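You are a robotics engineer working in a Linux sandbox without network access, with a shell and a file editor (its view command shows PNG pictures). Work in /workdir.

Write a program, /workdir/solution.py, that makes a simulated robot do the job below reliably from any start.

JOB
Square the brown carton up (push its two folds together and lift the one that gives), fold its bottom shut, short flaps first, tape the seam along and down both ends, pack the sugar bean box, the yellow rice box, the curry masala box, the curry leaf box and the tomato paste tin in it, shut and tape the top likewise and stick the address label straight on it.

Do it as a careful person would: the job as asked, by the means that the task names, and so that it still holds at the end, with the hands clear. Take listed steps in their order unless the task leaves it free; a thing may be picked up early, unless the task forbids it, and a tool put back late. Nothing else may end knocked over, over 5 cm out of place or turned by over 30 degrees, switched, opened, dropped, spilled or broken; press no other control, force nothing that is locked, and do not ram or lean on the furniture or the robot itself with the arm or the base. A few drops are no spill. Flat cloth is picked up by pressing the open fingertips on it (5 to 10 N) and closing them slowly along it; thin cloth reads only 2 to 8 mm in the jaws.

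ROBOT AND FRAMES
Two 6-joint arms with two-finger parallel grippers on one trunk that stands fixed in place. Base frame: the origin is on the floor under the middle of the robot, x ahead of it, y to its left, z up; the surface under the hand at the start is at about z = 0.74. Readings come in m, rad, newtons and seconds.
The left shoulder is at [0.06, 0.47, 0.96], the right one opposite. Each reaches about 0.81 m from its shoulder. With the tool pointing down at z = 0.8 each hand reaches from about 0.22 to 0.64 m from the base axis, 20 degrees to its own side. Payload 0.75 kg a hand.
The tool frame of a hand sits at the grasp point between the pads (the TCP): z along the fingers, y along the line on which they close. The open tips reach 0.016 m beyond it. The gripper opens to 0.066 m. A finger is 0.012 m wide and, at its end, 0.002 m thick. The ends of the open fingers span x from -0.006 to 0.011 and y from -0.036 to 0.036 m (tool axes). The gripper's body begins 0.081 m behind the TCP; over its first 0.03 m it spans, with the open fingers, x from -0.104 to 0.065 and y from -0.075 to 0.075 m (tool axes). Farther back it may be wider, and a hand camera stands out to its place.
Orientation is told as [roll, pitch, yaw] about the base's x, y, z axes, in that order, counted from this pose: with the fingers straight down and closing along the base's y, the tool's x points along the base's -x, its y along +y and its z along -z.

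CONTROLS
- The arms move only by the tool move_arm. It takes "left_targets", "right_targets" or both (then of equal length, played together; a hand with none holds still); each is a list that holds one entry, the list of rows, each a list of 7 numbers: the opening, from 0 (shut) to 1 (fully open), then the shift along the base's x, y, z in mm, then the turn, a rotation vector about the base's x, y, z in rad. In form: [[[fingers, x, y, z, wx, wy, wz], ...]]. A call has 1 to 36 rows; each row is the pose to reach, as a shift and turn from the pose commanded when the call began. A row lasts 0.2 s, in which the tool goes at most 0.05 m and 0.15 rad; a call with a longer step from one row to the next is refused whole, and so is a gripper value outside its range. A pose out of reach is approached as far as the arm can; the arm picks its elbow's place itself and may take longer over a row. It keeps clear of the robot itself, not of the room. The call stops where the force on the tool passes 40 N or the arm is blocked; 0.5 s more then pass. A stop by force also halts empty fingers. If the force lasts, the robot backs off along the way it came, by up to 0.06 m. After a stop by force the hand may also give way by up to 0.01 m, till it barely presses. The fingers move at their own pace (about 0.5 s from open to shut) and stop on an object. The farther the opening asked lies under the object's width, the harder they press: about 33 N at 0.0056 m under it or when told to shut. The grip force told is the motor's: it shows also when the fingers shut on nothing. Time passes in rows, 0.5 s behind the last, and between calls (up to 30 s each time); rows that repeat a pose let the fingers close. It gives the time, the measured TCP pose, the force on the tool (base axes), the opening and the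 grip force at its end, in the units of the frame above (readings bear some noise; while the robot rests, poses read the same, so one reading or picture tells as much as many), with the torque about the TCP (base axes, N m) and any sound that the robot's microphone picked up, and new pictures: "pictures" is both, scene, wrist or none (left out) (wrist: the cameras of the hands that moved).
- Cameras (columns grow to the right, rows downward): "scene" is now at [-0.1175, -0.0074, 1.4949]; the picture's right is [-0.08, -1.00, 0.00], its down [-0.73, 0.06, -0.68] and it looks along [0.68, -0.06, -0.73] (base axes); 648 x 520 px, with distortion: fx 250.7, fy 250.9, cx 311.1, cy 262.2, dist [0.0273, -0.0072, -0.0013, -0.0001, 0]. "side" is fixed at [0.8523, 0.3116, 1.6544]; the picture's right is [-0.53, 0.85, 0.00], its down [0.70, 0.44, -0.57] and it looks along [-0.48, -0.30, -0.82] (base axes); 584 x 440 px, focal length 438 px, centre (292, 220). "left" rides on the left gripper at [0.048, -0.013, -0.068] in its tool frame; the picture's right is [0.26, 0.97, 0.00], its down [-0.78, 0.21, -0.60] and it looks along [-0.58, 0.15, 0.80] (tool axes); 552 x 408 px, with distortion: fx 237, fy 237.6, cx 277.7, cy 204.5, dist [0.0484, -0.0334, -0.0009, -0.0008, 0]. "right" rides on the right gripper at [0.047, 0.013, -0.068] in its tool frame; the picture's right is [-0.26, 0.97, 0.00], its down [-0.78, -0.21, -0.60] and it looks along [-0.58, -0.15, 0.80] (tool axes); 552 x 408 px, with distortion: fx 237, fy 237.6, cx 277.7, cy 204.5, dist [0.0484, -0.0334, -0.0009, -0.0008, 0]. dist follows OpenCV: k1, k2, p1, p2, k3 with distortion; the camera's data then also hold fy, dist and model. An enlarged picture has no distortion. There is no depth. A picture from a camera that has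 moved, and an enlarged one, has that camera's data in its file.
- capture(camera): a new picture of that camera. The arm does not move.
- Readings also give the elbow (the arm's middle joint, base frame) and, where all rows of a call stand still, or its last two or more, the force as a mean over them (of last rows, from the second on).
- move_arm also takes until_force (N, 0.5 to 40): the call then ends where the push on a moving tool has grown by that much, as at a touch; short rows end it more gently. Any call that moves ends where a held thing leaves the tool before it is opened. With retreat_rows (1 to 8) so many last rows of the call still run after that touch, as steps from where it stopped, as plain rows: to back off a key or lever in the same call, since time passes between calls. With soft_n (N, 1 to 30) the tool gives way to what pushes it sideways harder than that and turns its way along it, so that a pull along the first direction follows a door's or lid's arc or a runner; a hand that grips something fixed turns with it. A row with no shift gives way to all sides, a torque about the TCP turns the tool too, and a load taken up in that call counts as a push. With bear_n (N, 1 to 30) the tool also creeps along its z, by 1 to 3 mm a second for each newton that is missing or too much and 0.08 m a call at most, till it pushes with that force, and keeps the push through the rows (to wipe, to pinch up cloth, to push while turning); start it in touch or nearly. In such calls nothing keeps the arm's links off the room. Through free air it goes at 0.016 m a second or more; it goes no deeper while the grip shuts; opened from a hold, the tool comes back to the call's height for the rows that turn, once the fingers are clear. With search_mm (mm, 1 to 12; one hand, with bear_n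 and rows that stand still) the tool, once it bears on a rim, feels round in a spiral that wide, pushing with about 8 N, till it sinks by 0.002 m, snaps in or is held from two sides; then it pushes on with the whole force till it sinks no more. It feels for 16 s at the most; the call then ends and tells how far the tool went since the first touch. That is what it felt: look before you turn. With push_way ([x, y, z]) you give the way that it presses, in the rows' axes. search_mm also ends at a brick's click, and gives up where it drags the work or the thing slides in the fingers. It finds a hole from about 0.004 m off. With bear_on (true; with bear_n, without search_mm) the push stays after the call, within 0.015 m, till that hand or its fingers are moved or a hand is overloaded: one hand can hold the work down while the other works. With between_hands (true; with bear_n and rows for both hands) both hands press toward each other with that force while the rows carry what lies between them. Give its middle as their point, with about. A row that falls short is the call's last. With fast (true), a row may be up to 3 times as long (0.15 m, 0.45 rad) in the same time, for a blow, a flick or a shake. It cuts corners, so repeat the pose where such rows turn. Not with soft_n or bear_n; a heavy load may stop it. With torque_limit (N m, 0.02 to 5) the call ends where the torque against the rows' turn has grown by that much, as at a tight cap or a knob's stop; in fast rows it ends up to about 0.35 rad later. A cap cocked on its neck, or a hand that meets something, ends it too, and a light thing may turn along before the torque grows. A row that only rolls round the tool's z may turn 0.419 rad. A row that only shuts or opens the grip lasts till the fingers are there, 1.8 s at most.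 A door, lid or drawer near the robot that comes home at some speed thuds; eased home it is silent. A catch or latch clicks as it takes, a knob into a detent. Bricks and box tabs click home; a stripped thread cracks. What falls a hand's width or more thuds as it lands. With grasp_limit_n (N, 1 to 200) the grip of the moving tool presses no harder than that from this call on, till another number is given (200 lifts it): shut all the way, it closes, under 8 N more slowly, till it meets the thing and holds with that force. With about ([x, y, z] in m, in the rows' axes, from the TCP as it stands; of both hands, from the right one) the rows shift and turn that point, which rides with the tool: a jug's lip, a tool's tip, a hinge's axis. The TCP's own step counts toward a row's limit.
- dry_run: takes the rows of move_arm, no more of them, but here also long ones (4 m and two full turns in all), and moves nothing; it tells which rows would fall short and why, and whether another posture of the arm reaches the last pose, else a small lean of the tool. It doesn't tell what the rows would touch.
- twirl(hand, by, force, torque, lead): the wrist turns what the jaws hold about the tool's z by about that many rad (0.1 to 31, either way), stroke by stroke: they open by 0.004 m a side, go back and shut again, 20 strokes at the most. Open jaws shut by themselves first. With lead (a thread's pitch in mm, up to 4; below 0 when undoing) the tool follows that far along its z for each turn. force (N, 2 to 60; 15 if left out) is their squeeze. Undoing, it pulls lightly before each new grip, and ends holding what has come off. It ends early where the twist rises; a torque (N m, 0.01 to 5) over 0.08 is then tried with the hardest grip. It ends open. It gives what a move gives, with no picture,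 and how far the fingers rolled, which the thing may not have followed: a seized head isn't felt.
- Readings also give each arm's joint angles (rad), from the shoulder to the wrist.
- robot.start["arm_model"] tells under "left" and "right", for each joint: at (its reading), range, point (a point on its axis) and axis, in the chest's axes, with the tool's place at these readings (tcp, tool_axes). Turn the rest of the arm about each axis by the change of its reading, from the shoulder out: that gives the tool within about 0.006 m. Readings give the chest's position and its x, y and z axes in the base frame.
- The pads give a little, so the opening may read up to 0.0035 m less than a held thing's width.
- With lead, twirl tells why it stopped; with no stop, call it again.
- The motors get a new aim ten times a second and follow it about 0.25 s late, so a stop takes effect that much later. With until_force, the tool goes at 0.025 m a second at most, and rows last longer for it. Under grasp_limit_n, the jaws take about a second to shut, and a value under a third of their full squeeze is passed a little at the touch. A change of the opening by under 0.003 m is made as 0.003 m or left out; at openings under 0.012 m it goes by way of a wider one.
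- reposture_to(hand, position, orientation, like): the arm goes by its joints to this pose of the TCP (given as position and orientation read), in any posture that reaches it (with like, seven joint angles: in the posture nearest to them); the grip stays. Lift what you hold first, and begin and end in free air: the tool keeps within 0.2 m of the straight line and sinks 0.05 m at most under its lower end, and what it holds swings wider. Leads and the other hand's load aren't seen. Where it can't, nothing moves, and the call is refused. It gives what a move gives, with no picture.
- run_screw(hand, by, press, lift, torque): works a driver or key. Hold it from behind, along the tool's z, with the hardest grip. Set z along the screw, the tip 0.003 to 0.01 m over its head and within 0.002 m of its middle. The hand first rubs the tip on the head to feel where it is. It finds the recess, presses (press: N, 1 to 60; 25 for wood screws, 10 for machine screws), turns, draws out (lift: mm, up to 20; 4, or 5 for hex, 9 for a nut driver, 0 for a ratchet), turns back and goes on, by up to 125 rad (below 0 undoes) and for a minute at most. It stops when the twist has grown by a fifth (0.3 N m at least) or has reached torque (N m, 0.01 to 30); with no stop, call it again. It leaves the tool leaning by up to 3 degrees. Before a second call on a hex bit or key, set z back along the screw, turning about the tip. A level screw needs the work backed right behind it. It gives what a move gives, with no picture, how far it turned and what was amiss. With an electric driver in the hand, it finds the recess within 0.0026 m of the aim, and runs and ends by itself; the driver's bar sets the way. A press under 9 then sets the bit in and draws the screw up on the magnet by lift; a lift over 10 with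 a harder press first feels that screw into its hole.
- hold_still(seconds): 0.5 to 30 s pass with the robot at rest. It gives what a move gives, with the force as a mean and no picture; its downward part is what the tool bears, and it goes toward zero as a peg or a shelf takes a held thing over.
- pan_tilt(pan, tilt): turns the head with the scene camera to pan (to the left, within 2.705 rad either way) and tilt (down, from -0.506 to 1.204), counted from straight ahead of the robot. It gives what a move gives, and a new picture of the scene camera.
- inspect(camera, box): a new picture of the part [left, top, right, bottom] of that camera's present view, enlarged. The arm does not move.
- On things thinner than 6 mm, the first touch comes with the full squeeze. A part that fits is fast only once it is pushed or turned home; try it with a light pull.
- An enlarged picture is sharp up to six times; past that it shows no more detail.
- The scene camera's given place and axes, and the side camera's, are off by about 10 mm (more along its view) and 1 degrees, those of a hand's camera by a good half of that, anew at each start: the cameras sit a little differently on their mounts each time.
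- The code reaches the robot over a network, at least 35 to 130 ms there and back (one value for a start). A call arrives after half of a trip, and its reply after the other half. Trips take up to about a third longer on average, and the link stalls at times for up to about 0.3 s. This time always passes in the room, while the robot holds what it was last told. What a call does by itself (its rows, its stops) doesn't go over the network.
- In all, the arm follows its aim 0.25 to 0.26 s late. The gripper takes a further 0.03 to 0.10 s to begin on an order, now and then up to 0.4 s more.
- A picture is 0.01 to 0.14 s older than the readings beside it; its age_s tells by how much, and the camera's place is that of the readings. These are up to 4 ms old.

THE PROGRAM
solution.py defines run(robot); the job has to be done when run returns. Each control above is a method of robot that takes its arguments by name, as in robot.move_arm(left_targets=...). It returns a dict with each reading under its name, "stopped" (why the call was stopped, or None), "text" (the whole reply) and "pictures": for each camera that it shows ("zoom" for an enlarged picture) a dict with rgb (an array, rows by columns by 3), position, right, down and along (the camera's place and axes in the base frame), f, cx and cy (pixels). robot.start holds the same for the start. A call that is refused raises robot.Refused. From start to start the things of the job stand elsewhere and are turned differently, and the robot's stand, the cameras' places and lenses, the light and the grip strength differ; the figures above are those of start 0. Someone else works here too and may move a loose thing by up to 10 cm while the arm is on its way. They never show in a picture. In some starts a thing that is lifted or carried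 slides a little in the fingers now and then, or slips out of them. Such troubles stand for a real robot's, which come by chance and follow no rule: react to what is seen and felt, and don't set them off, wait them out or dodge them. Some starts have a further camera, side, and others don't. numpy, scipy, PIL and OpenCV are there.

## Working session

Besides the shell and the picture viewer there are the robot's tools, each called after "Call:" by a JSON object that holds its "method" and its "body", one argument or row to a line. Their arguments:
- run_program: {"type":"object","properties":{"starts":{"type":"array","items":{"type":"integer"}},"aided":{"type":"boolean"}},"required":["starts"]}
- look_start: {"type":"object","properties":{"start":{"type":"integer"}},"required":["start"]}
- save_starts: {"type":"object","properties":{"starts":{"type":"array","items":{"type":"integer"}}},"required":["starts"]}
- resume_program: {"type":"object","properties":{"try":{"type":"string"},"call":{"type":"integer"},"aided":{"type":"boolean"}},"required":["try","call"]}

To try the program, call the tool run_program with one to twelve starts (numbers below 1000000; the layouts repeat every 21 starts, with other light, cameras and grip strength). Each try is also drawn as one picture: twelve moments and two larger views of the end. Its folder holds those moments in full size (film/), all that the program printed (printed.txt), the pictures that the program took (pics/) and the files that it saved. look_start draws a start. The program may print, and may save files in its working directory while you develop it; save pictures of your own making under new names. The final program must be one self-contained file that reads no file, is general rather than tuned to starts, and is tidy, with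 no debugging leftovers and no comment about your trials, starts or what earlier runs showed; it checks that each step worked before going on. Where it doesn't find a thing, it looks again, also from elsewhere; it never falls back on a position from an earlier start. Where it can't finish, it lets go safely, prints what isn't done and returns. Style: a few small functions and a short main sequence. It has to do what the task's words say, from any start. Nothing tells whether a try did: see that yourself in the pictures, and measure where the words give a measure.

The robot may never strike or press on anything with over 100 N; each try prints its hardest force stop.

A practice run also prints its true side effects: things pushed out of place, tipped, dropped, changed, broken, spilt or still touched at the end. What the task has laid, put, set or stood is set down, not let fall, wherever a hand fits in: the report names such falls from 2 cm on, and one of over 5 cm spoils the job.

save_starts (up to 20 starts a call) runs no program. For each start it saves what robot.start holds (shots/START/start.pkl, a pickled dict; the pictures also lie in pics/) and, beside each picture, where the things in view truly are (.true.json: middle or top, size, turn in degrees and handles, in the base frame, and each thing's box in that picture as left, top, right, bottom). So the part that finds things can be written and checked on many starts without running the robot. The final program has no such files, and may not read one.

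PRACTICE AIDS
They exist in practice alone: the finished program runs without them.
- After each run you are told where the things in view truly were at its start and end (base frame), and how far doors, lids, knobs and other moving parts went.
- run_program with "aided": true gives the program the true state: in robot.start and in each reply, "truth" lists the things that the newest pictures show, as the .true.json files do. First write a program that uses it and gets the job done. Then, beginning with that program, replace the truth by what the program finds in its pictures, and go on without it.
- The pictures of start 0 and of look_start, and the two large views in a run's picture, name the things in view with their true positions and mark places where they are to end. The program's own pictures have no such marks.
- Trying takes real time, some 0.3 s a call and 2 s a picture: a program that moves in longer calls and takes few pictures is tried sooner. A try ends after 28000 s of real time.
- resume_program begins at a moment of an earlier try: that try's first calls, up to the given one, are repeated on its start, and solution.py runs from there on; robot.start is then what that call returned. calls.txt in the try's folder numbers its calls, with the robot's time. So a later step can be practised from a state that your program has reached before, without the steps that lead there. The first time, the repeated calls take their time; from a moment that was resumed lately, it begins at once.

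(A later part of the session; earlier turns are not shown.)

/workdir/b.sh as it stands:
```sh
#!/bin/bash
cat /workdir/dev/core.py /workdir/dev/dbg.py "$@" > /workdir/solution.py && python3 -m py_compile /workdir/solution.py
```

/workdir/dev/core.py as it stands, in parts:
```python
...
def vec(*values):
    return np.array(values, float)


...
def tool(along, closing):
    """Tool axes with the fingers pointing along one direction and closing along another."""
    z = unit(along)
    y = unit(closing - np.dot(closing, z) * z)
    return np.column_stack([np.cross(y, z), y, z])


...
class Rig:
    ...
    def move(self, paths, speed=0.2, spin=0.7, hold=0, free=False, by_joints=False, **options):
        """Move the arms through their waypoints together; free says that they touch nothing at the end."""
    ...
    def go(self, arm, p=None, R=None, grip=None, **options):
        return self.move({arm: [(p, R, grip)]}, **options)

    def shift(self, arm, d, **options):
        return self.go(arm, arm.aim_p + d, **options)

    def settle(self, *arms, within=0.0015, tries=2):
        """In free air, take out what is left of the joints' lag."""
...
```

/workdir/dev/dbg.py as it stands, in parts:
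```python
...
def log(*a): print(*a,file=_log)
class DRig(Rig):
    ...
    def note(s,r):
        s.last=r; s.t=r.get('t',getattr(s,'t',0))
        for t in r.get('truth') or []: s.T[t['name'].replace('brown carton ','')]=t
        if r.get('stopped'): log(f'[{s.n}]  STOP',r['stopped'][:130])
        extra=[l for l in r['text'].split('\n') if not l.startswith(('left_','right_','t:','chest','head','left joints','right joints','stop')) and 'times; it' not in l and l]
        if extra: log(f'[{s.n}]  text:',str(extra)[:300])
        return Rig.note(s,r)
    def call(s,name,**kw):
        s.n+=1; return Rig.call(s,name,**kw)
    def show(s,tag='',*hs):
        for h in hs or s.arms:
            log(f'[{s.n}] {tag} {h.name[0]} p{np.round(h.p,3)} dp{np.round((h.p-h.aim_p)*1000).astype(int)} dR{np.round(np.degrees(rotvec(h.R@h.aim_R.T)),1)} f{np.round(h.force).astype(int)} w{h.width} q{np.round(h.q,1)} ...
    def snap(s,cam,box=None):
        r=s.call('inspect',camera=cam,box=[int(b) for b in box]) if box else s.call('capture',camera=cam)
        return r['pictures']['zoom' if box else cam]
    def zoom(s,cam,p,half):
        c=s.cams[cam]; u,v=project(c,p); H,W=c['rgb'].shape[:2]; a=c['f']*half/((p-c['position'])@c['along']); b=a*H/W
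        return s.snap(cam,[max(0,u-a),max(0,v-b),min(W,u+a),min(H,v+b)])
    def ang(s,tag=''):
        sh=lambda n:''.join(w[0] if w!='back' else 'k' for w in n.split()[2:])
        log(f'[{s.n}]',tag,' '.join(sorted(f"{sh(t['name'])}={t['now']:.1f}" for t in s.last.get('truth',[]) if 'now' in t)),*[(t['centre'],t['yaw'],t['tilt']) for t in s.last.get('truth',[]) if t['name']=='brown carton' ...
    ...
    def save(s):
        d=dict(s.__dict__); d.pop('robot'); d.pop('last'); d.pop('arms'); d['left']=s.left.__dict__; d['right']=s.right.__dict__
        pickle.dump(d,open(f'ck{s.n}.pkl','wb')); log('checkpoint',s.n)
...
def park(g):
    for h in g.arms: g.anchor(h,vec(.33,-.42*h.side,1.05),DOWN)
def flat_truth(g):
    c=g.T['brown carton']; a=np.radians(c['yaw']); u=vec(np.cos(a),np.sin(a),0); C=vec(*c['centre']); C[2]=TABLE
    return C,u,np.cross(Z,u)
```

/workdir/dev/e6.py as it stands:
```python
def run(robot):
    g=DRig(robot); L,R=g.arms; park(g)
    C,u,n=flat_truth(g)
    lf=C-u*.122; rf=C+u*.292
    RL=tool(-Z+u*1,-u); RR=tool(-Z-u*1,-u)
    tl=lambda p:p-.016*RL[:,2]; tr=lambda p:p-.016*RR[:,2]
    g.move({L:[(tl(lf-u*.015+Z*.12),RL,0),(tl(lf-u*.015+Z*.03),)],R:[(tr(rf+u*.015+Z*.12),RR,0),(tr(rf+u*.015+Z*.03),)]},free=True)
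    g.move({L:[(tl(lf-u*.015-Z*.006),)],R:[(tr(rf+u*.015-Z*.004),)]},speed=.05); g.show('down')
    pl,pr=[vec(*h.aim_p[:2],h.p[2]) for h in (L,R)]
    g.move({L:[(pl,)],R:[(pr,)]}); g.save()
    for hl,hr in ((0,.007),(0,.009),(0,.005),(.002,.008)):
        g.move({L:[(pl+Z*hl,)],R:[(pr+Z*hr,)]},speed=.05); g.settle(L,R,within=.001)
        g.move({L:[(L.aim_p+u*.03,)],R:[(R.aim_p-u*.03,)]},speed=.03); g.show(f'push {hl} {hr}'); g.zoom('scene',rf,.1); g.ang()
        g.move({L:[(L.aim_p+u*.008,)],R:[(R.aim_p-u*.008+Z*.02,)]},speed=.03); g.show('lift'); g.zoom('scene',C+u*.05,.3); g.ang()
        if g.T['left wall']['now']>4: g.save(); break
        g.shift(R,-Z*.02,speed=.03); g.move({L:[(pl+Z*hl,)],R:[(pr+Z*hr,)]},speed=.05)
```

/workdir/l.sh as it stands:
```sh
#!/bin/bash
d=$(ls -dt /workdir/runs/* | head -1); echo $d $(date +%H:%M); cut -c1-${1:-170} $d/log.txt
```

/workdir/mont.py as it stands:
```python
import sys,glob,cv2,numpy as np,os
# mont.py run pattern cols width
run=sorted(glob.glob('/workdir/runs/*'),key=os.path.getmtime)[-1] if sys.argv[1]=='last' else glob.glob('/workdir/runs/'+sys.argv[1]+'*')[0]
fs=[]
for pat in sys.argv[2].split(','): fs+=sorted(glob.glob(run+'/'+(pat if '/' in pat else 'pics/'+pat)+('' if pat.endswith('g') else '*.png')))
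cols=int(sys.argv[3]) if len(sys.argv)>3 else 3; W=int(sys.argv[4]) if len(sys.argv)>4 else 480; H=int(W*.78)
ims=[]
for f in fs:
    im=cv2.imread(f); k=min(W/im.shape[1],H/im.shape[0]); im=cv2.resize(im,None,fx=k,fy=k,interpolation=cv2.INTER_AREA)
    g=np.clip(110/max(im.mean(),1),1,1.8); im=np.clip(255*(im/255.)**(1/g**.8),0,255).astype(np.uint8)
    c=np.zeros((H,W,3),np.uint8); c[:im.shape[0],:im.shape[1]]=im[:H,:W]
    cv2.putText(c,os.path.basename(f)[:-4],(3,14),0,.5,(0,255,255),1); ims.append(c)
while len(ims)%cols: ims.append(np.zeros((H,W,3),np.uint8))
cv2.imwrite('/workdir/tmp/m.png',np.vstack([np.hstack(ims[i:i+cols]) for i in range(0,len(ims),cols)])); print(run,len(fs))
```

```bash
cd /workdir && ./l.sh; python3 mont.py last '*zoom' 4 300
```

```text
/workdir/runs/008_start11 23:11
[4]  STOP stopped in row 4 (right hand): the force on the tool passed its limit at 40 N (the readings are from after the stop); the commande
[4] down l p[0.374 0.223 0.762] dp[0 0 0] dR[0. 0. 0.] f[ 3 -2 -5] w0.0 q[ 0.3  0.6  2.2  1.4  0.7 -1. ]
[4] down r p[ 0.378 -0.238  0.776] dp[0 0 0] dR[0. 0. 0.] f[1 1 4] w0.0 q[ 0.3  0.5  2.2  1.4  0.8 -1. ]
checkpoint 5
[9] push 0 0.007 l p[0.373 0.194 0.768] dp[0 0 6] dR[-0.1 -0.4 -0.1] f[-4  2  2] w0.0 q[ 0.4  0.6  2.1  1.5  0.7 -0.9]
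[9] push 0 0.007 r p[ 0.377 -0.208  0.781] dp[-1  0 -2] dR[-0.1  0.3 -0. ] f[-4 -2  3] w0.0 q[ 0.4  0.5  2.1  1.4  0.7 -0.9]
[10]  kbf=0.0 kw=178.0 lbf=0.0 ltf=0.0 lw=2.0 rbf=-0.0 rtf=-0.0 ([0.376, 0.075, 0.742], -90.0, 0)
[11] lift l p[0.374 0.185 0.768] dp[0 0 6] dR[-0.1 -0.4  0. ] f[-3  2  2] w0.0 q[ 0.4  0.6  2.1  1.5  0.7 -0.9]
[11] lift r p[ 0.38  -0.199  0.805] dp[2 1 2] dR[ 0.1 -0.4  0.1] f[ 0  0 -4] w0.0 q[ 0.4  0.5  2.1  1.4  0.7 -0.8]
[12]  ftf=0.0 kbf=0.0 kw=178.0 lbf=0.0 ltf=0.0 lw=2.0 rbf=-0.0 rtf=-0.0 ([0.376, 0.075, 0.742], -90.0, 0)
[18] push 0 0.009 l p[0.373 0.193 0.763] dp[-1  0  1] dR[0.  0.1 0.1] f[-3  3  3] w0.0 q[ 0.4  0.6  2.1  1.5  0.7 -0.9]
[18] push 0 0.009 r p[ 0.379 -0.208  0.784] dp[ 1  0 -1] dR[-0.   0.2 -0. ] f[-3 -2  2] w0.0 q[ 0.4  0.5  2.1  1.4  0.7 -0.9]
[19]  kbf=0.0 kw=178.0 lbf=0.0 ltf=0.0 lw=2.0 rbf=-0.0 rtf=-0.0 ([0.376, 0.075, 0.742], -90.0, 0)
[20] lift l p[0.372 0.184 0.762] dp[-1 -1  0] dR[0.  0.2 0.1] f[-3  4  3] w0.0 q[ 0.4  0.6  2.1  1.5  0.7 -0.9]
[20] lift r p[ 0.381 -0.199  0.808] dp[2 1 3] dR[ 0.1 -0.4 -0.1] f[ 0  0 -3] w0.0 q[ 0.4  0.5  2.1  1.4  0.7 -0.8]
[21]  ftf=0.0 kbf=0.0 kw=178.0 lbf=0.0 ltf=0.0 lw=2.0 rbf=-0.0 rtf=-0.0 ([0.376, 0.075, 0.742], -90.0, 0)
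[27] push 0 0.005 l p[0.373 0.193 0.763] dp[-1  0  1] dR[-0.1  0.3  0.5] f[-3  3  3] w0.0 q[ 0.4  0.6  2.1  1.5  0.7 -0.9]
[27] push 0 0.005 r p[ 0.377 -0.209  0.778] dp[-2 -1 -3] dR[-0.1  0.2  0.1] f[-4 -2  2] w0.0 q[ 0.4  0.5  2.1  1.5  0.7 -0.9]
[28]  kbf=0.0 kw=178.0 lbf=0.0 ltf=0.0 lw=2.0 rbf=-0.0 rtf=-0.0 ([0.376, 0.075, 0.742], -90.0, 0)
[29] lift l p[0.373 0.185 0.763] dp[ 0 -1  1] dR[-0.2  0.3  0.4] f[-4  2  3] w0.0 q[ 0.4  0.6  2.1  1.5  0.7 -0.9]
[29] lift r p[ 0.379 -0.2    0.803] dp[0 0 1] dR[ 0.1 -0.3 -0.1] f[-1  0 -4] w0.0 q[ 0.4  0.5  2.1  1.4  0.7 -0.8]
[30]  ftf=0.0 kbf=0.0 kw=178.0 lbf=0.0 ltf=0.0 lw=2.0 rbf=-0.0 rtf=-0.0 ([0.376, 0.075, 0.742], -90.0, 0)
[36] push 0.002 0.008 l p[0.373 0.194 0.765] dp[0 0 1] dR[0.1 0.3 0.1] f[-4  2  3] w0.0 q[ 0.4  0.6  2.1  1.5  0.7 -0.9]
[36] push 0.002 0.008 r p[ 0.376 -0.209  0.782] dp[-2 -1 -3] dR[-0.3  0.4 -0. ] f[-4 -2  3] w0.0 q[ 0.4  0.5  2.1  1.4  0.7 -0.9]
[37]  kbf=0.0 kw=178.0 lbf=0.0 ltf=0.0 lw=2.0 rbf=-0.0 rtf=-0.0 ([0.376, 0.075, 0.742], -90.0, 0)
[38] lift l p[0.373 0.185 0.764] dp[0 0 0] dR[ 0.1  0.2 -0.1] f[-2  3  2] w0.0 q[ 0.4  0.6  2.1  1.5  0.7 -0.9]
[38] lift r p[ 0.378 -0.2    0.805] dp[0 0 1] dR[-0.1 -0.1 -0.2] f[-1 -1 -4] w0.0 q[ 0.4  0.5  2.1  1.4  0.7 -0.8]
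[39]  ftf=0.0 kbf=0.0 kw=178.0 lbf=0.0 ltf=0.0 lw=2.0 rbf=-0.0 rtf=-0.0 ([0.376, 0.075, 0.742], -90.0, 0)
/workdir/runs/008_start11 8
```

View /workdir/tmp/m.png

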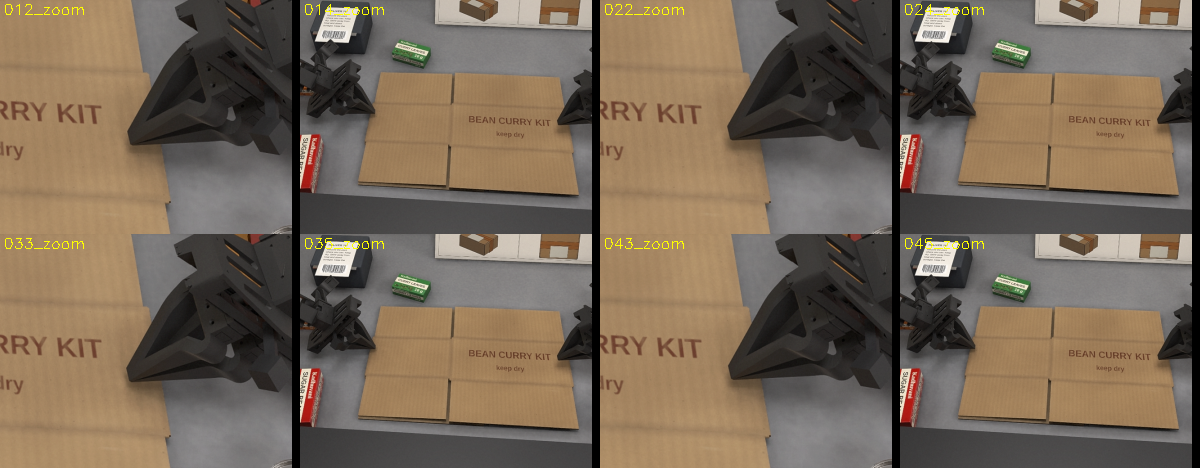

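```bash
cd /workdir
sed -i 's/RL=tool(-Z+u\*1,-u); RR=tool(-Z-u\*1,-u)/RL=tool(-Z+u*.7,-u); RR=tool(-Z-u*.6,-u)/; s/rf+u\*.015-Z\*.004/rf+u*.012-Z*.000/; s/lf-u\*.015-Z\*.006/lf-u*.015-Z*.008/' dev/e6.py; ./b.sh dev/e6.py
```

```text
(no output)
```

Call:
{"method": "run_program", "body": {
  "starts": [11],
  "aided": true
}}

```text
start 11: the program ran to its end; ended at 40 s after 41 calls; force stops 4, the hardest at 46 N; side effects: none; picture: runs/009_start11/film.png
truly, at the start (base frame, m): brown carton middle [0.376, 0.075, 0.742], turned -90.0 degrees; sugar bean box middle [0.261, 0.299, 0.761], turned -174.0 degrees; brown carton inside top [0.331, 0.075, 0.828], turned -90.0 degrees; yellow rice box middle [0.339, 0.416, 0.761], turned -121.0 degrees; curry masala box middle [0.463, 0.358, 0.755], turned 91.0 degrees; curry leaf box middle [0.564, 0.127, 0.754], turned -107.0 degrees; tomato paste tin middle [0.271, -0.285, 0.759], turned -90.0 degrees; address label middle [0.591, 0.3, 0.815], turned -90.0 degrees; brown carton back wall middle [0.376, -0.095, 0.752], turned to 178.0 degrees (shut 90.0, open 0.0); brown carton back bottom flap middle [0.282, -0.095, 0.752], turned to 0.0 degrees (shut 90.0, open 0.0); brown carton right bottom flap middle [0.286, -0.13, 0.745], turned to -0.0 degrees (shut 90.0, open 0.0); brown carton back top flap middle [0.47, -0.095, 0.752], turned to 0.0 degrees (shut 90.0, open 0.0); brown carton right top flap middle [0.466, -0.13, 0.745], turned to -0.0 degrees (shut 90.0, open 0.0); brown carton front bottom flap middle [0.282, 0.075, 0.742], turned to 0.0 degrees (shut 90.0, open 0.0); brown carton left wall middle [0.376, 0.11, 0.749], turned to 2.0 degrees (shut 90.0, open 0.0); brown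 carton left bottom flap middle [0.286, 0.11, 0.749], turned to 0.0 degrees (shut 90.0, open 0.0)
truly, at the end (base frame, m): brown carton middle [0.38, 0.068, 0.742], turned -90.0 degrees; sugar bean box middle [0.261, 0.299, 0.761], turned -174.0 degrees; brown carton inside top [0.335, 0.068, 0.829], turned -90.0 degrees; yellow rice box middle [0.339, 0.416, 0.761], turned -121.0 degrees; curry masala box middle [0.463, 0.358, 0.755], turned 91.0 degrees; curry leaf box middle [0.564, 0.127, 0.754], turned -107.0 degrees; tomato paste tin middle [0.271, -0.285, 0.759], turned -90.0 degrees; address label middle [0.591, 0.3, 0.815], turned -90.0 degrees; brown carton right wall middle [0.381, -0.137, 0.745], turned to 2.0 degrees (shut 90.0, open 0.0); red tape gun middle [0.42, -0.331, 0.769], turned 10.0 degrees; brown carton right bottom flap middle [0.291, -0.137, 0.745], turned to 0.0 degrees (shut 90.0, open 0.0); brown carton left wall middle [0.38, 0.103, 0.749], turned to 2.0 degrees (shut 90.0, open 0.0); brown carton back wall middle [0.381, -0.102, 0.752], turned to 178.0 degrees (shut 90.0, open 0.0); brown carton right top flap middle [0.471, -0.136, 0.745], turned to 0.0 degrees (shut 90.0, open 0.0); brown carton left top flap middle [0.47, 0.104, 0.749], turned to 0.1 degrees (shut 90.0, open 0.0); brown carton back bottom flap middle [0.287, -0.102, 0.752], turned to -0.0 degrees (shut 90.0, open 0.0)
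truly, parts that move: brown carton back wall turns from 90 (shut) to 0 (open) degrees: 178 at the start, 178 to 178 on the way, 178 at the end; brown carton back bottom flap turns from 90 (shut) to 0 (open) degrees: 0 at the start, 0 to 0 on the way, -0 at the end; brown carton right bottom flap turns from 90 (shut) to 0 (open) degrees: -0 at the start, -0 to -0 on the way, 0 at the end; brown carton back top flap turns from 90 (shut) to 0 (open) degrees: 0 at the start, 0 to 0 on the way, 0 at the end; brown carton right top flap turns from 90 (shut) to 0 (open) degrees: -0 at the start, -0 to -0 on the way, 0 at the end; brown carton front bottom flap turns from 90 (shut) to 0 (open) degrees: 0 at the start, 0 to 0 on the way, 0 at the end; brown carton left wall turns from 90 (shut) to 0 (open) degrees: 2 at the start, 2 to 2 on the way, 2 at the end; brown carton left bottom flap turns from 90 (shut) to 0 (open) degrees: 0 at the start, 0 to 0.1 on the way, 0.1 at the end
```

```bash
cd /workdir && ./l.sh 110; python3 mont.py last '*zoom' 4 300
```

```text
/workdir/runs/009_start11 23:12
[4] down l p[0.374 0.221 0.748] dp[-2 -1  3] dR[-0.2  0.  -0.8] f[-13  10  19] w0.0 q[ 0.4  0.6  2.1  1.3  0.6
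[4] down r p[ 0.376 -0.237  0.757] dp[0 0 4] dR[0.1 0.  0.5] f[-8 -9 14] w0.0 q[ 0.4  0.5  2.1  1.1  0.6 -0.6]
checkpoint 5
[9]  STOP stopped in row 5 (left hand): the force on the tool passed its limit at 46 N (the readings are from 
[9] push 0 0.007 l p[0.378 0.217 0.749] dp[0 0 0] dR[0. 0. 0.] f[-1 -1  2] w0.0 q[ 0.4  0.6  2.1  1.3  0.6 -0.
[9] push 0 0.007 r p[ 0.378 -0.223  0.765] dp[0 0 0] dR[0. 0. 0.] f[ 3  2 -1] w0.0 q[ 0.4  0.5  2.1  1.1  0.6 
[10]  kbf=0.0 kw=178.0 lbf=0.0 ltf=0.0 lw=2.0 rbf=-0.0 rtf=-0.0 ([0.377, 0.084, 0.742], -90.0, 0)
[11] lift l p[0.379 0.217 0.749] dp[1 8 0] dR[0.2 0.3 0.4] f[-12  16  20] w0.0 q[ 0.4  0.6  2.1  1.3  0.6 -0.7
[11] lift r p[ 0.375 -0.217  0.783] dp[-2 -1 -2] dR[-0.2  0.3  0.3] f[-1 -1 -3] w0.0 q[ 0.4  0.5  2.1  1.   0.
[12]  kbf=0.0 kw=178.0 lbf=0.0 ltf=0.0 lw=2.0 rbf=-0.0 rtf=-0.0 ([0.377, 0.084, 0.742], -90.0, 0)
[18]  STOP stopped in row 4 (left hand): the force on the tool passed its limit at 45 N (the readings are from
[18] push 0 0.009 l p[0.378 0.22  0.748] dp[0 0 0] dR[0. 0. 0.] f[0 0 4] w0.0 q[ 0.4  0.6  2.1  1.3  0.6 -0.7]
[18] push 0 0.009 r p[ 0.378 -0.225  0.764] dp[0 0 0] dR[0. 0. 0.] f[ 2  2 -1] w0.0 q[ 0.4  0.5  2.1  1.1  0.6
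[19]  kbf=0.0 kw=178.0 lbf=0.0 ltf=0.0 lw=2.0 rbf=0.0 rtf=0.0 ([0.376, 0.083, 0.742], -90.0, 0)
[20] lift l p[0.379 0.219 0.748] dp[1 7 0] dR[0.1 0.3 0.4] f[-9 12 14] w0.0 q[ 0.4  0.6  2.1  1.3  0.6 -0.7]
[20] lift r p[ 0.376 -0.22   0.784] dp[-2 -2 -1] dR[ 0.   0.2 -0.1] f[-1 -1 -4] w0.0 q[ 0.4  0.4  2.1  1.   0.
[21]  kbf=0.0 kw=178.0 lbf=0.0 ltf=0.0 lw=2.0 rbf=0.0 rtf=0.0 ([0.376, 0.083, 0.742], -90.0, 0)
[27]  STOP stopped in row 4 (left hand): the force on the tool passed its limit at 44 N (the readings are from
[27] push 0 0.005 l p[0.378 0.216 0.749] dp[0 0 0] dR[0. 0. 0.] f[-1 -1  3] w0.0 q[ 0.4  0.6  2.1  1.3  0.6 -0
[27] push 0 0.005 r p[ 0.377 -0.224  0.762] dp[0 0 0] dR[0. 0. 0.] f[ 2  1 -1] w0.0 q[ 0.4  0.5  2.1  1.1  0.6
[28]  kbf=0.0 kw=178.0 lbf=0.1 ltf=0.1 lw=2.0 rbf=0.0 rtf=0.0 ([0.376, 0.084, 0.742], -90.0, 0)
[29] lift l p[0.378 0.216 0.749] dp[0 8 0] dR[0.1 0.3 0.3] f[-9 14 17] w0.0 q[ 0.4  0.6  2.1  1.3  0.6 -0.7]
[29] lift r p[ 0.375 -0.217  0.781] dp[-2 -1 -1] dR[-0.1  0.4 -0.2] f[-1  0 -4] w0.0 q[ 0.4  0.5  2.1  1.   0.
[30]  kbf=0.0 kw=178.0 lbf=0.1 ltf=0.1 lw=2.0 rbf=0.0 rtf=0.0 ([0.376, 0.084, 0.742], -90.0, 0)
[36]  STOP stopped in row 5 (left hand): the force on the tool passed its limit at 43 N (the readings are from
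[36] push 0.002 0.008 l p[0.378 0.212 0.749] dp[0 0 0] dR[0. 0. 0.] f[ 0 -1  3] w0.0 q[ 0.4  0.6  2.1  1.3  0.
[36] push 0.002 0.008 r p[ 0.378 -0.219  0.765] dp[0 0 0] dR[0. 0. 0.] f[2 4 3] w0.0 q[ 0.4  0.5  2.1  1.1  0.
[37]  kbf=-0.0 kw=178.0 lbf=0.1 ltf=0.1 lw=2.0 rbf=0.0 rtf=0.0 ([0.382, 0.077, 0.746], -91.0, 2)
[38] lift l p[0.378 0.213 0.748] dp[0 9 0] dR[-0.   0.1 -0.1] f[-7 11 14] w0.0 q[ 0.4  0.6  2.1  1.3  0.6 -0.6
[38] lift r p[ 0.376 -0.216  0.784] dp[-2 -5 -1] dR[-0.6  0.2 -0.2] f[ 0 -1 -4] w0.0 q[ 0.5  0.4  2.1  1.   0.
[39]  kbf=-0.0 kw=178.0 lbf=0.1 ltf=0.1 lw=2.0 rbf=0.0 rtf=0.0 ([0.382, 0.077, 0.742], -90.0, 0)
/workdir/runs/009_start11 8
```

View /workdir/tmp/m.png

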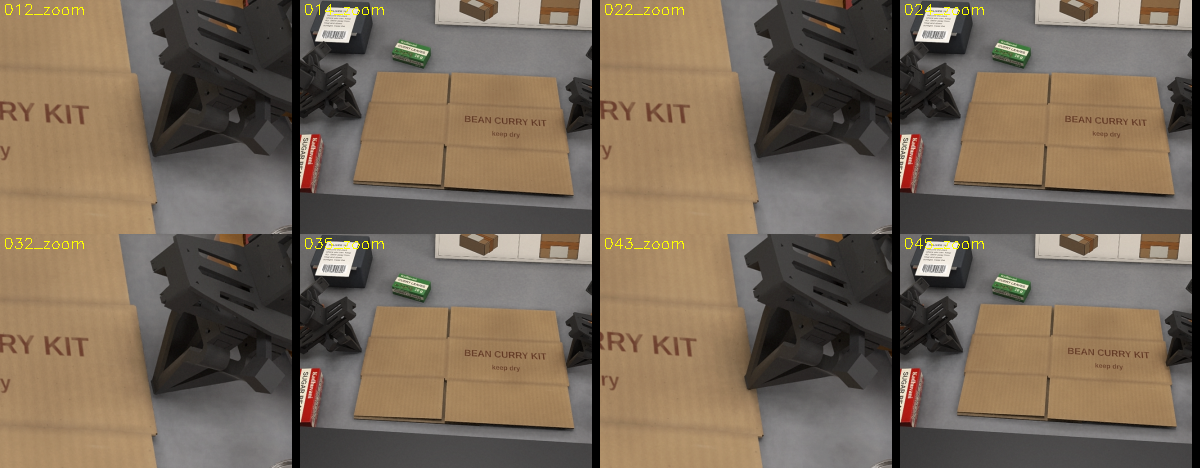

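```bash
cd /workdir && cat > dev/e7.py <<'EOF'
def run(robot):
    g=DRig(robot); L,R=g.arms; park(g)
    C,u,n=flat_truth(g)
    lf=C-u*.122; rf=C+u*.292
    RL=tool(-Z+u*.5,-u); RR=tool(-Z-u*.5,-u)
    tl=lambda p:p-.016*RL[:,2]; tr=lambda p:p-.016*RR[:,2]
    g.move({L:[(tl(lf-u*.015+Z*.12),RL,0),(tl(lf-u*.015+Z*.03),)],R:[(tr(rf+u*.015+Z*.12),RR,0),(tr(rf+u*.015+Z*.03),)]},free=True)
    g.move({L:[(tl(lf-u*.015-Z*.007),)],R:[(tr(rf+u*.012),)]},speed=.05); g.show('down')
    pl,pr=[vec(*h.aim_p[:2],h.p[2]) for h in (L,R)]
    g.move({L:[(pl+Z*.002,)],R:[(pr+Z*.002,)]}); g.save()
    for hl,hr in ((.0015,.008),(.0015,.0095),(.0015,.0065),(.003,.008)):
        g.move({L:[(pl+Z*hl,)],R:[(pr+Z*hr,)]},speed=.05); g.settle(L,R,within=.001)
        for k in range(12):
            d=.006 if k<1 else .002
            g.move({L:[(L.aim_p+u*d+Z*(pl[2]+hl-L.p[2]),)],R:[(R.aim_p-u*d+Z*(pr[2]+hr-R.p[2]),)]},speed=.03)
            if min(-L.force@u,R.force@u)>20: break
        g.show(f'push {hl} {hr} {k}'); g.zoom('scene',rf,.06); g.ang()
        for k in range(3):
            g.shift(R,Z*.007-u*.001,speed=.03); g.snap('scene'); g.ang(f'{R.force} {R.p[2]-pr[2]:.4f}')
        if g.T['left wall']['now']>4: g.save(); break
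        g.shift(R,-Z*.02,speed=.03); g.move({L:[(pl+Z*hl,)],R:[(pr+Z*hr,)]},speed=.05)
EOF
./b.sh dev/e7.py
```

```text
(no output)
```

Call:
{"method": "run_program", "body": {
  "starts": [11],
  "aided": true
}}

```text
start 11: the program ran to its end; ended at 23 s after 27 calls; force stops 0; side effects: pk carton is still touched; pk carton right is still touched; picture: runs/010_start11/film.png
truly, at the start (base frame, m): brown carton middle [0.376, 0.075, 0.742], turned -90.0 degrees; sugar bean box middle [0.261, 0.299, 0.761], turned -174.0 degrees; brown carton inside top [0.331, 0.075, 0.828], turned -90.0 degrees; yellow rice box middle [0.339, 0.416, 0.761], turned -121.0 degrees; curry masala box middle [0.463, 0.358, 0.755], turned 91.0 degrees; curry leaf box middle [0.564, 0.127, 0.754], turned -107.0 degrees; tomato paste tin middle [0.271, -0.285, 0.759], turned -90.0 degrees; address label middle [0.591, 0.3, 0.815], turned -90.0 degrees; brown carton back wall middle [0.376, -0.095, 0.752], turned to 178.0 degrees (shut 90.0, open 0.0); brown carton back bottom flap middle [0.282, -0.095, 0.752], turned to 0.0 degrees (shut 90.0, open 0.0); brown carton right bottom flap middle [0.286, -0.13, 0.745], turned to -0.0 degrees (shut 90.0, open 0.0); brown carton back top flap middle [0.47, -0.095, 0.752], turned to 0.0 degrees (shut 90.0, open 0.0); brown carton right top flap middle [0.466, -0.13, 0.745], turned to -0.0 degrees (shut 90.0, open 0.0); brown carton front bottom flap middle [0.282, 0.075, 0.742], turned to 0.0 degrees (shut 90.0, open 0.0); brown carton left wall middle [0.376, 0.11, 0.749], turned to 2.0 degrees (shut 90.0, open 0.0); brown carton left bottom flap middle [0.286, 0.11, 0.749], turned to 0.0 degrees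 (shut 90.0, open 0.0)
truly, at the end (base frame, m): brown carton middle [0.38, 0.081, 0.742], turned -90.0 degrees; sugar bean box middle [0.261, 0.299, 0.761], turned -174.0 degrees; brown carton inside top [0.335, 0.081, 0.828], turned -90.0 degrees; yellow rice box middle [0.339, 0.416, 0.761], turned -121.0 degrees; curry masala box middle [0.463, 0.358, 0.755], turned 91.0 degrees; curry leaf box middle [0.564, 0.127, 0.754], turned -107.0 degrees; tomato paste tin middle [0.271, -0.285, 0.759], turned -90.0 degrees; address label middle [0.591, 0.3, 0.815], turned -90.0 degrees; brown carton left wall middle [0.38, 0.117, 0.759], turned to 9.1 degrees (shut 90.0, open 0.0); brown carton right wall middle [0.379, -0.124, 0.755], turned to 9.1 degrees (shut 90.0, open 0.0); brown carton left top flap middle [0.47, 0.117, 0.759], turned to 0.0 degrees (shut 90.0, open 0.0); brown carton right bottom flap middle [0.29, -0.123, 0.755], turned to -0.0 degrees (shut 90.0, open 0.0); brown carton back wall middle [0.38, -0.087, 0.773], turned to 170.9 degrees (shut 90.0, open 0.0); red tape gun middle [0.42, -0.331, 0.769], turned 10.0 degrees; brown carton right top flap middle [0.469, -0.124, 0.755], turned to -0.0 degrees (shut 90.0, open 0.0); brown carton left bottom flap middle [0.29, 0.117, 0.759], turned to 0.0 degrees (shut 90.0, open 0.0)
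truly, parts that move: brown carton back wall turns from 90 (shut) to 0 (open) degrees: 178 at the start, 170.9 to 178 on the way, 170.9 at the end; brown carton back bottom flap turns from 90 (shut) to 0 (open) degrees: 0 at the start, 0 to 0 on the way, 0 at the end; brown carton right bottom flap turns from 90 (shut) to 0 (open) degrees: -0 at the start, -0 to -0 on the way, -0 at the end; brown carton back top flap turns from 90 (shut) to 0 (open) degrees: 0 at the start, 0 to 0 on the way, 0 at the end; brown carton right top flap turns from 90 (shut) to 0 (open) degrees: -0 at the start, -0 to -0 on the way, -0 at the end; brown carton front bottom flap turns from 90 (shut) to 0 (open) degrees: 0 at the start, 0 to 0 on the way, 0 at the end; brown carton left wall turns from 90 (shut) to 0 (open) degrees: 2 at the start, 2 to 9.1 on the way, 9.1 at the end; brown carton left bottom flap turns from 90 (shut) to 0 (open) degrees: 0 at the start, 0 to 0 on the way, 0 at the end
```

```bash
cd /workdir && ./l.sh 135 | sed 's/ [a-z]\?[bt]f=[-0-9.]*//g; s/ w0.0.*//'; python3 mont.py last '*zoom' 4 300
```

```text
/workdir/runs/010_start11 23:14
[4] down l p[0.374 0.219 0.749] dp[-2  0  2] dR[-0.   0.3 -0.4] f[-10  10  14]
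[4] down r p[ 0.375 -0.237  0.758] dp[-1 -1  4] dR[0.1 0.3 0.3] f[-10 -11  18]
checkpoint 5
[20] push 0.0015 0.008 11 l p[0.379 0.203 0.75 ] dp[ 3 12 -5] dR[0.8 0.  0.5] f[-5 16  6]
[20] push 0.0015 0.008 11 r p[ 0.377 -0.219  0.765] dp[  1 -11  -6] dR[-0.9  0.6 -0.9] f[  0 -13  -3]
[21]  kw=178.0 lw=2.0 ([0.379, 0.081, 0.742], -90.0, 0)
[23]  text: ['taken']
[23] [ -0.2 -13.4  -4.5] 0.0139 kw=178.0 lw=2.0 ([0.379, 0.081, 0.744], -90.0, 1)
[25]  text: ['taken']
[25] [ -0.3 -15.2  -2.3] 0.0207 kw=173.3 lw=6.7 ([0.38, 0.081, 0.742], -90.0, 0)
[27]  text: ['taken']
[27] [  0.9 -13.3  -3.8] 0.0279 kw=170.9 lw=9.1 ([0.38, 0.081, 0.742], -90.0, 0)
checkpoint 27
/workdir/runs/010_start11 1
```

View /workdir/tmp/m.png

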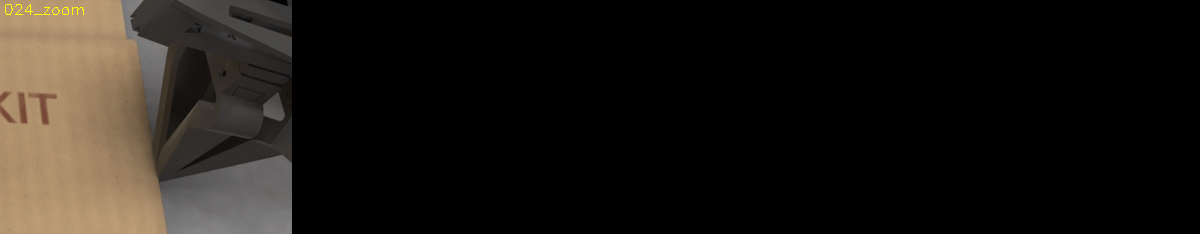

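```bash
cd /workdir && sed -i "s/and 'times; it' not in l and l\]/and 'times; it' not in l and l and l!='taken']/" dev/dbg.py && cat > dev/e8.py <<'EOF'
def run(robot):
    g=DRig(robot,'010_start11/ck27'); L,R=g.arms
    C,u,n=flat_truth(g)
    hinge=C+u*.12+Z*.0035; RR=R.aim_R
    tip0=R.p+.016*R.R[:,2]; d=tip0-hinge; log('tip',d@u,d[2],d@n)
    t0=np.radians(9.1); off=tip0-(hinge+.17*(u*np.cos(t0)+Z*np.sin(t0)))
    def at(th,r=.17,inn=0):
        t=np.radians(th); return hinge+r*(u*np.cos(t)+Z*np.sin(t))+off-u*inn-.016*RR[:,2]
    look=lambda tag:(g.zoom('scene',C+u*.02+Z*.08,.3),g.ang(tag))
    g.move({R:[(at(15,inn=.008),),(at(22,inn=.006)-Z*.002,),(at(30,inn=.005)-Z*.005,)]},speed=.04); g.show('30'); look(30)
    g.move({R:[(at(40,inn=.003)-Z*.01,),(at(50)-Z*.015,),(at(60)-Z*.02,)]},speed=.05); g.show('60'); look(60); g.save()
    g.go(L,L.aim_p-u*.05+Z*.05); g.go(L,L.aim_p,tool(-Z+u*.3,n)); 
    g.go(R,at(45)-Z*.02+u*.03); look('rel60')
    for th in (75,90,105,120,135):
        g.move({R:[(at(th-15,.15),),(at(th-7,.15),),(at(th,.15),)]},speed=.06); look(th)
        g.shift(R,.08*(u*np.sin(np.radians(th))-Z*np.cos(np.radians(th)))); look(f'rel{th}')
    g.call('hold_still',seconds=10); look('later')
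EOF
./b.sh dev/e8.py
```

```text
(no output)
```

Call:
{"method": "resume_program", "body": {
  "try": "010_start11",
  "call": 27,
  "aided": true
}}

```text
start 11: the program ran to its end; ended at 63 s after 30 calls; force stops 0; side effects: none; picture: runs/011_start11/film.png
truly, at the start (base frame, m): brown carton middle [0.376, 0.075, 0.742], turned -90.0 degrees; sugar bean box middle [0.261, 0.299, 0.761], turned -174.0 degrees; brown carton inside top [0.331, 0.075, 0.828], turned -90.0 degrees; yellow rice box middle [0.339, 0.416, 0.761], turned -121.0 degrees; curry masala box middle [0.463, 0.358, 0.755], turned 91.0 degrees; curry leaf box middle [0.564, 0.127, 0.754], turned -107.0 degrees; tomato paste tin middle [0.271, -0.285, 0.759], turned -90.0 degrees; address label middle [0.591, 0.3, 0.815], turned -90.0 degrees; brown carton back wall middle [0.376, -0.095, 0.752], turned to 178.0 degrees (shut 90.0, open 0.0); brown carton back bottom flap middle [0.282, -0.095, 0.752], turned to 0.0 degrees (shut 90.0, open 0.0); brown carton right bottom flap middle [0.286, -0.13, 0.745], turned to -0.0 degrees (shut 90.0, open 0.0); brown carton back top flap middle [0.47, -0.095, 0.752], turned to 0.0 degrees (shut 90.0, open 0.0); brown carton right top flap middle [0.466, -0.13, 0.745], turned to -0.0 degrees (shut 90.0, open 0.0); brown carton front bottom flap middle [0.282, 0.075, 0.742], turned to 0.0 degrees (shut 90.0, open 0.0); brown carton left wall middle [0.376, 0.11, 0.749], turned to 2.0 degrees (shut 90.0, open 0.0); brown carton left bottom flap middle [0.286, 0.11, 0.749], turned to 0.0 degrees (shut 90.0, open 0.0)
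truly, at the end (base frame, m): brown carton middle [0.376, 0.105, 0.742], turned -87.0 degrees; sugar bean box middle [0.261, 0.299, 0.761], turned -174.0 degrees; brown carton inside top [0.332, 0.103, 0.828], turned -87.0 degrees; yellow rice box middle [0.339, 0.416, 0.761], turned -121.0 degrees; curry masala box middle [0.463, 0.358, 0.755], turned 91.0 degrees; curry leaf box middle [0.564, 0.127, 0.754], turned -107.0 degrees; tomato paste tin middle [0.271, -0.285, 0.759], turned -90.0 degrees; address label middle [0.591, 0.3, 0.815], turned -90.0 degrees; brown carton left wall middle [0.375, 0.141, 0.759], turned to 8.8 degrees (shut 90.0, open 0.0); brown carton left top flap middle [0.464, 0.145, 0.759], turned to 0.1 degrees (shut 90.0, open 0.0); brown carton left bottom flap middle [0.285, 0.137, 0.759], turned to -0.2 degrees (shut 90.0, open 0.0); brown carton back wall middle [0.384, -0.063, 0.772], turned to 171.2 degrees (shut 90.0, open 0.0); brown carton front top flap middle [0.47, 0.109, 0.742], turned to 0.4 degrees (shut 90.0, open 0.0); brown carton back bottom flap middle [0.29, -0.067, 0.772], turned to 0.0 degrees (shut 90.0, open 0.0); brown carton back top flap middle [0.477, -0.059, 0.772], turned to 0.1 degrees (shut 90.0, open 0.0); brown carton front bottom flap middle [0.282, 0.1, 0.742], turned to 0.8 degrees (shut 90.0, open 0.0)
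truly, parts that move: brown carton back wall turns from 90 (shut) to 0 (open) degrees: 178 at the start, 123.6 to 178 on the way, 171.2 at the end; brown carton back bottom flap turns from 90 (shut) to 0 (open) degrees: 0 at the start, 0 to 0 on the way, 0 at the end; brown carton right bottom flap turns from 90 (shut) to 0 (open) degrees: -0 at the start, -0 to 0.1 on the way, 0.1 at the end; brown carton back top flap turns from 90 (shut) to 0 (open) degrees: 0 at the start, 0 to 0.1 on the way, 0.1 at the end; brown carton right top flap turns from 90 (shut) to 0 (open) degrees: -0 at the start, -0.2 to -0 on the way, -0.2 at the end; brown carton front bottom flap turns from 90 (shut) to 0 (open) degrees: 0 at the start, 0 to 0.8 on the way, 0.8 at the end; brown carton left wall turns from 90 (shut) to 0 (open) degrees: 2 at the start, 2 to 56.4 on the way, 8.8 at the end; brown carton left bottom flap turns from 90 (shut) to 0 (open) degrees: 0 at the start, -0.2 to 0 on the way, -0.2 at the end
```

```bash
cd /workdir && ./l.sh 175 | sed 's/ [a-z]\?[bt]f=[-0-9.]*//g; s/ w0.0.*//'; python3 mont.py last '*zoom' 5 280
```

```text
/workdir/runs/011_start11 23:15
tip 0.17163984271561228 0.02799319933617994 -0.0010825297527584758
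[28] 30 l p[0.378 0.201 0.75 ] dp[ 2 10 -5] dR[ 0.9 -0.1  0.2] f[-3 15  2]
[28] 30 r p[ 0.382 -0.202  0.838] dp[  3 -10  -1] dR[-0.4 -0.1 -0.7] f[ -1 -10  -1]
[29] 30 kw=153.5 lw=26.5 ([0.381, 0.079, 0.742], -89.0, 0)
[30] 60 l p[0.379 0.202 0.75 ] dp[ 3 11 -6] dR[ 1.  -0.1  0.2] f[-4 16  5]
[30] 60 r p[ 0.389 -0.145  0.904] dp[ 10 -10  18] dR[ 0.7 -1.6 -1. ] f[-11 -25  28]
[31] 60 kw=123.6 lw=56.4 rw=56.4 ([0.384, 0.078, 0.742], -88.0, 0)
checkpoint 31
[35] rel60 kw=171.2 lw=8.8 ([0.376, 0.105, 0.742], -87.0, 0)
[37] 75 kw=171.2 lw=8.8 ([0.376, 0.105, 0.742], -87.0, 0)
[39] rel75 kw=171.2 lw=8.8 ([0.376, 0.105, 0.742], -87.0, 0)
[41] 90 kw=171.2 lw=8.8 ([0.376, 0.105, 0.742], -87.0, 0)
[43] rel90 kw=171.2 lw=8.8 ([0.376, 0.105, 0.742], -87.0, 0)
[45] 105 kw=171.2 lw=8.8 ([0.376, 0.105, 0.742], -87.0, 0)
[47] rel105 kw=171.2 lw=8.8 ([0.376, 0.105, 0.742], -87.0, 0)
[49] 120 kw=171.2 lw=8.8 ([0.376, 0.105, 0.742], -87.0, 0)
[51] rel120 kw=171.2 lw=8.8 ([0.376, 0.105, 0.742], -87.0, 0)
[53] 135 kw=171.2 lw=8.8 ([0.376, 0.105, 0.742], -87.0, 0)
[55] rel135 kw=171.2 lw=8.8 ([0.376, 0.105, 0.742], -87.0, 0)
[57] later kw=171.2 lw=8.8 ([0.376, 0.105, 0.742], -87.0, 0)
/workdir/runs/011_start11 14
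```

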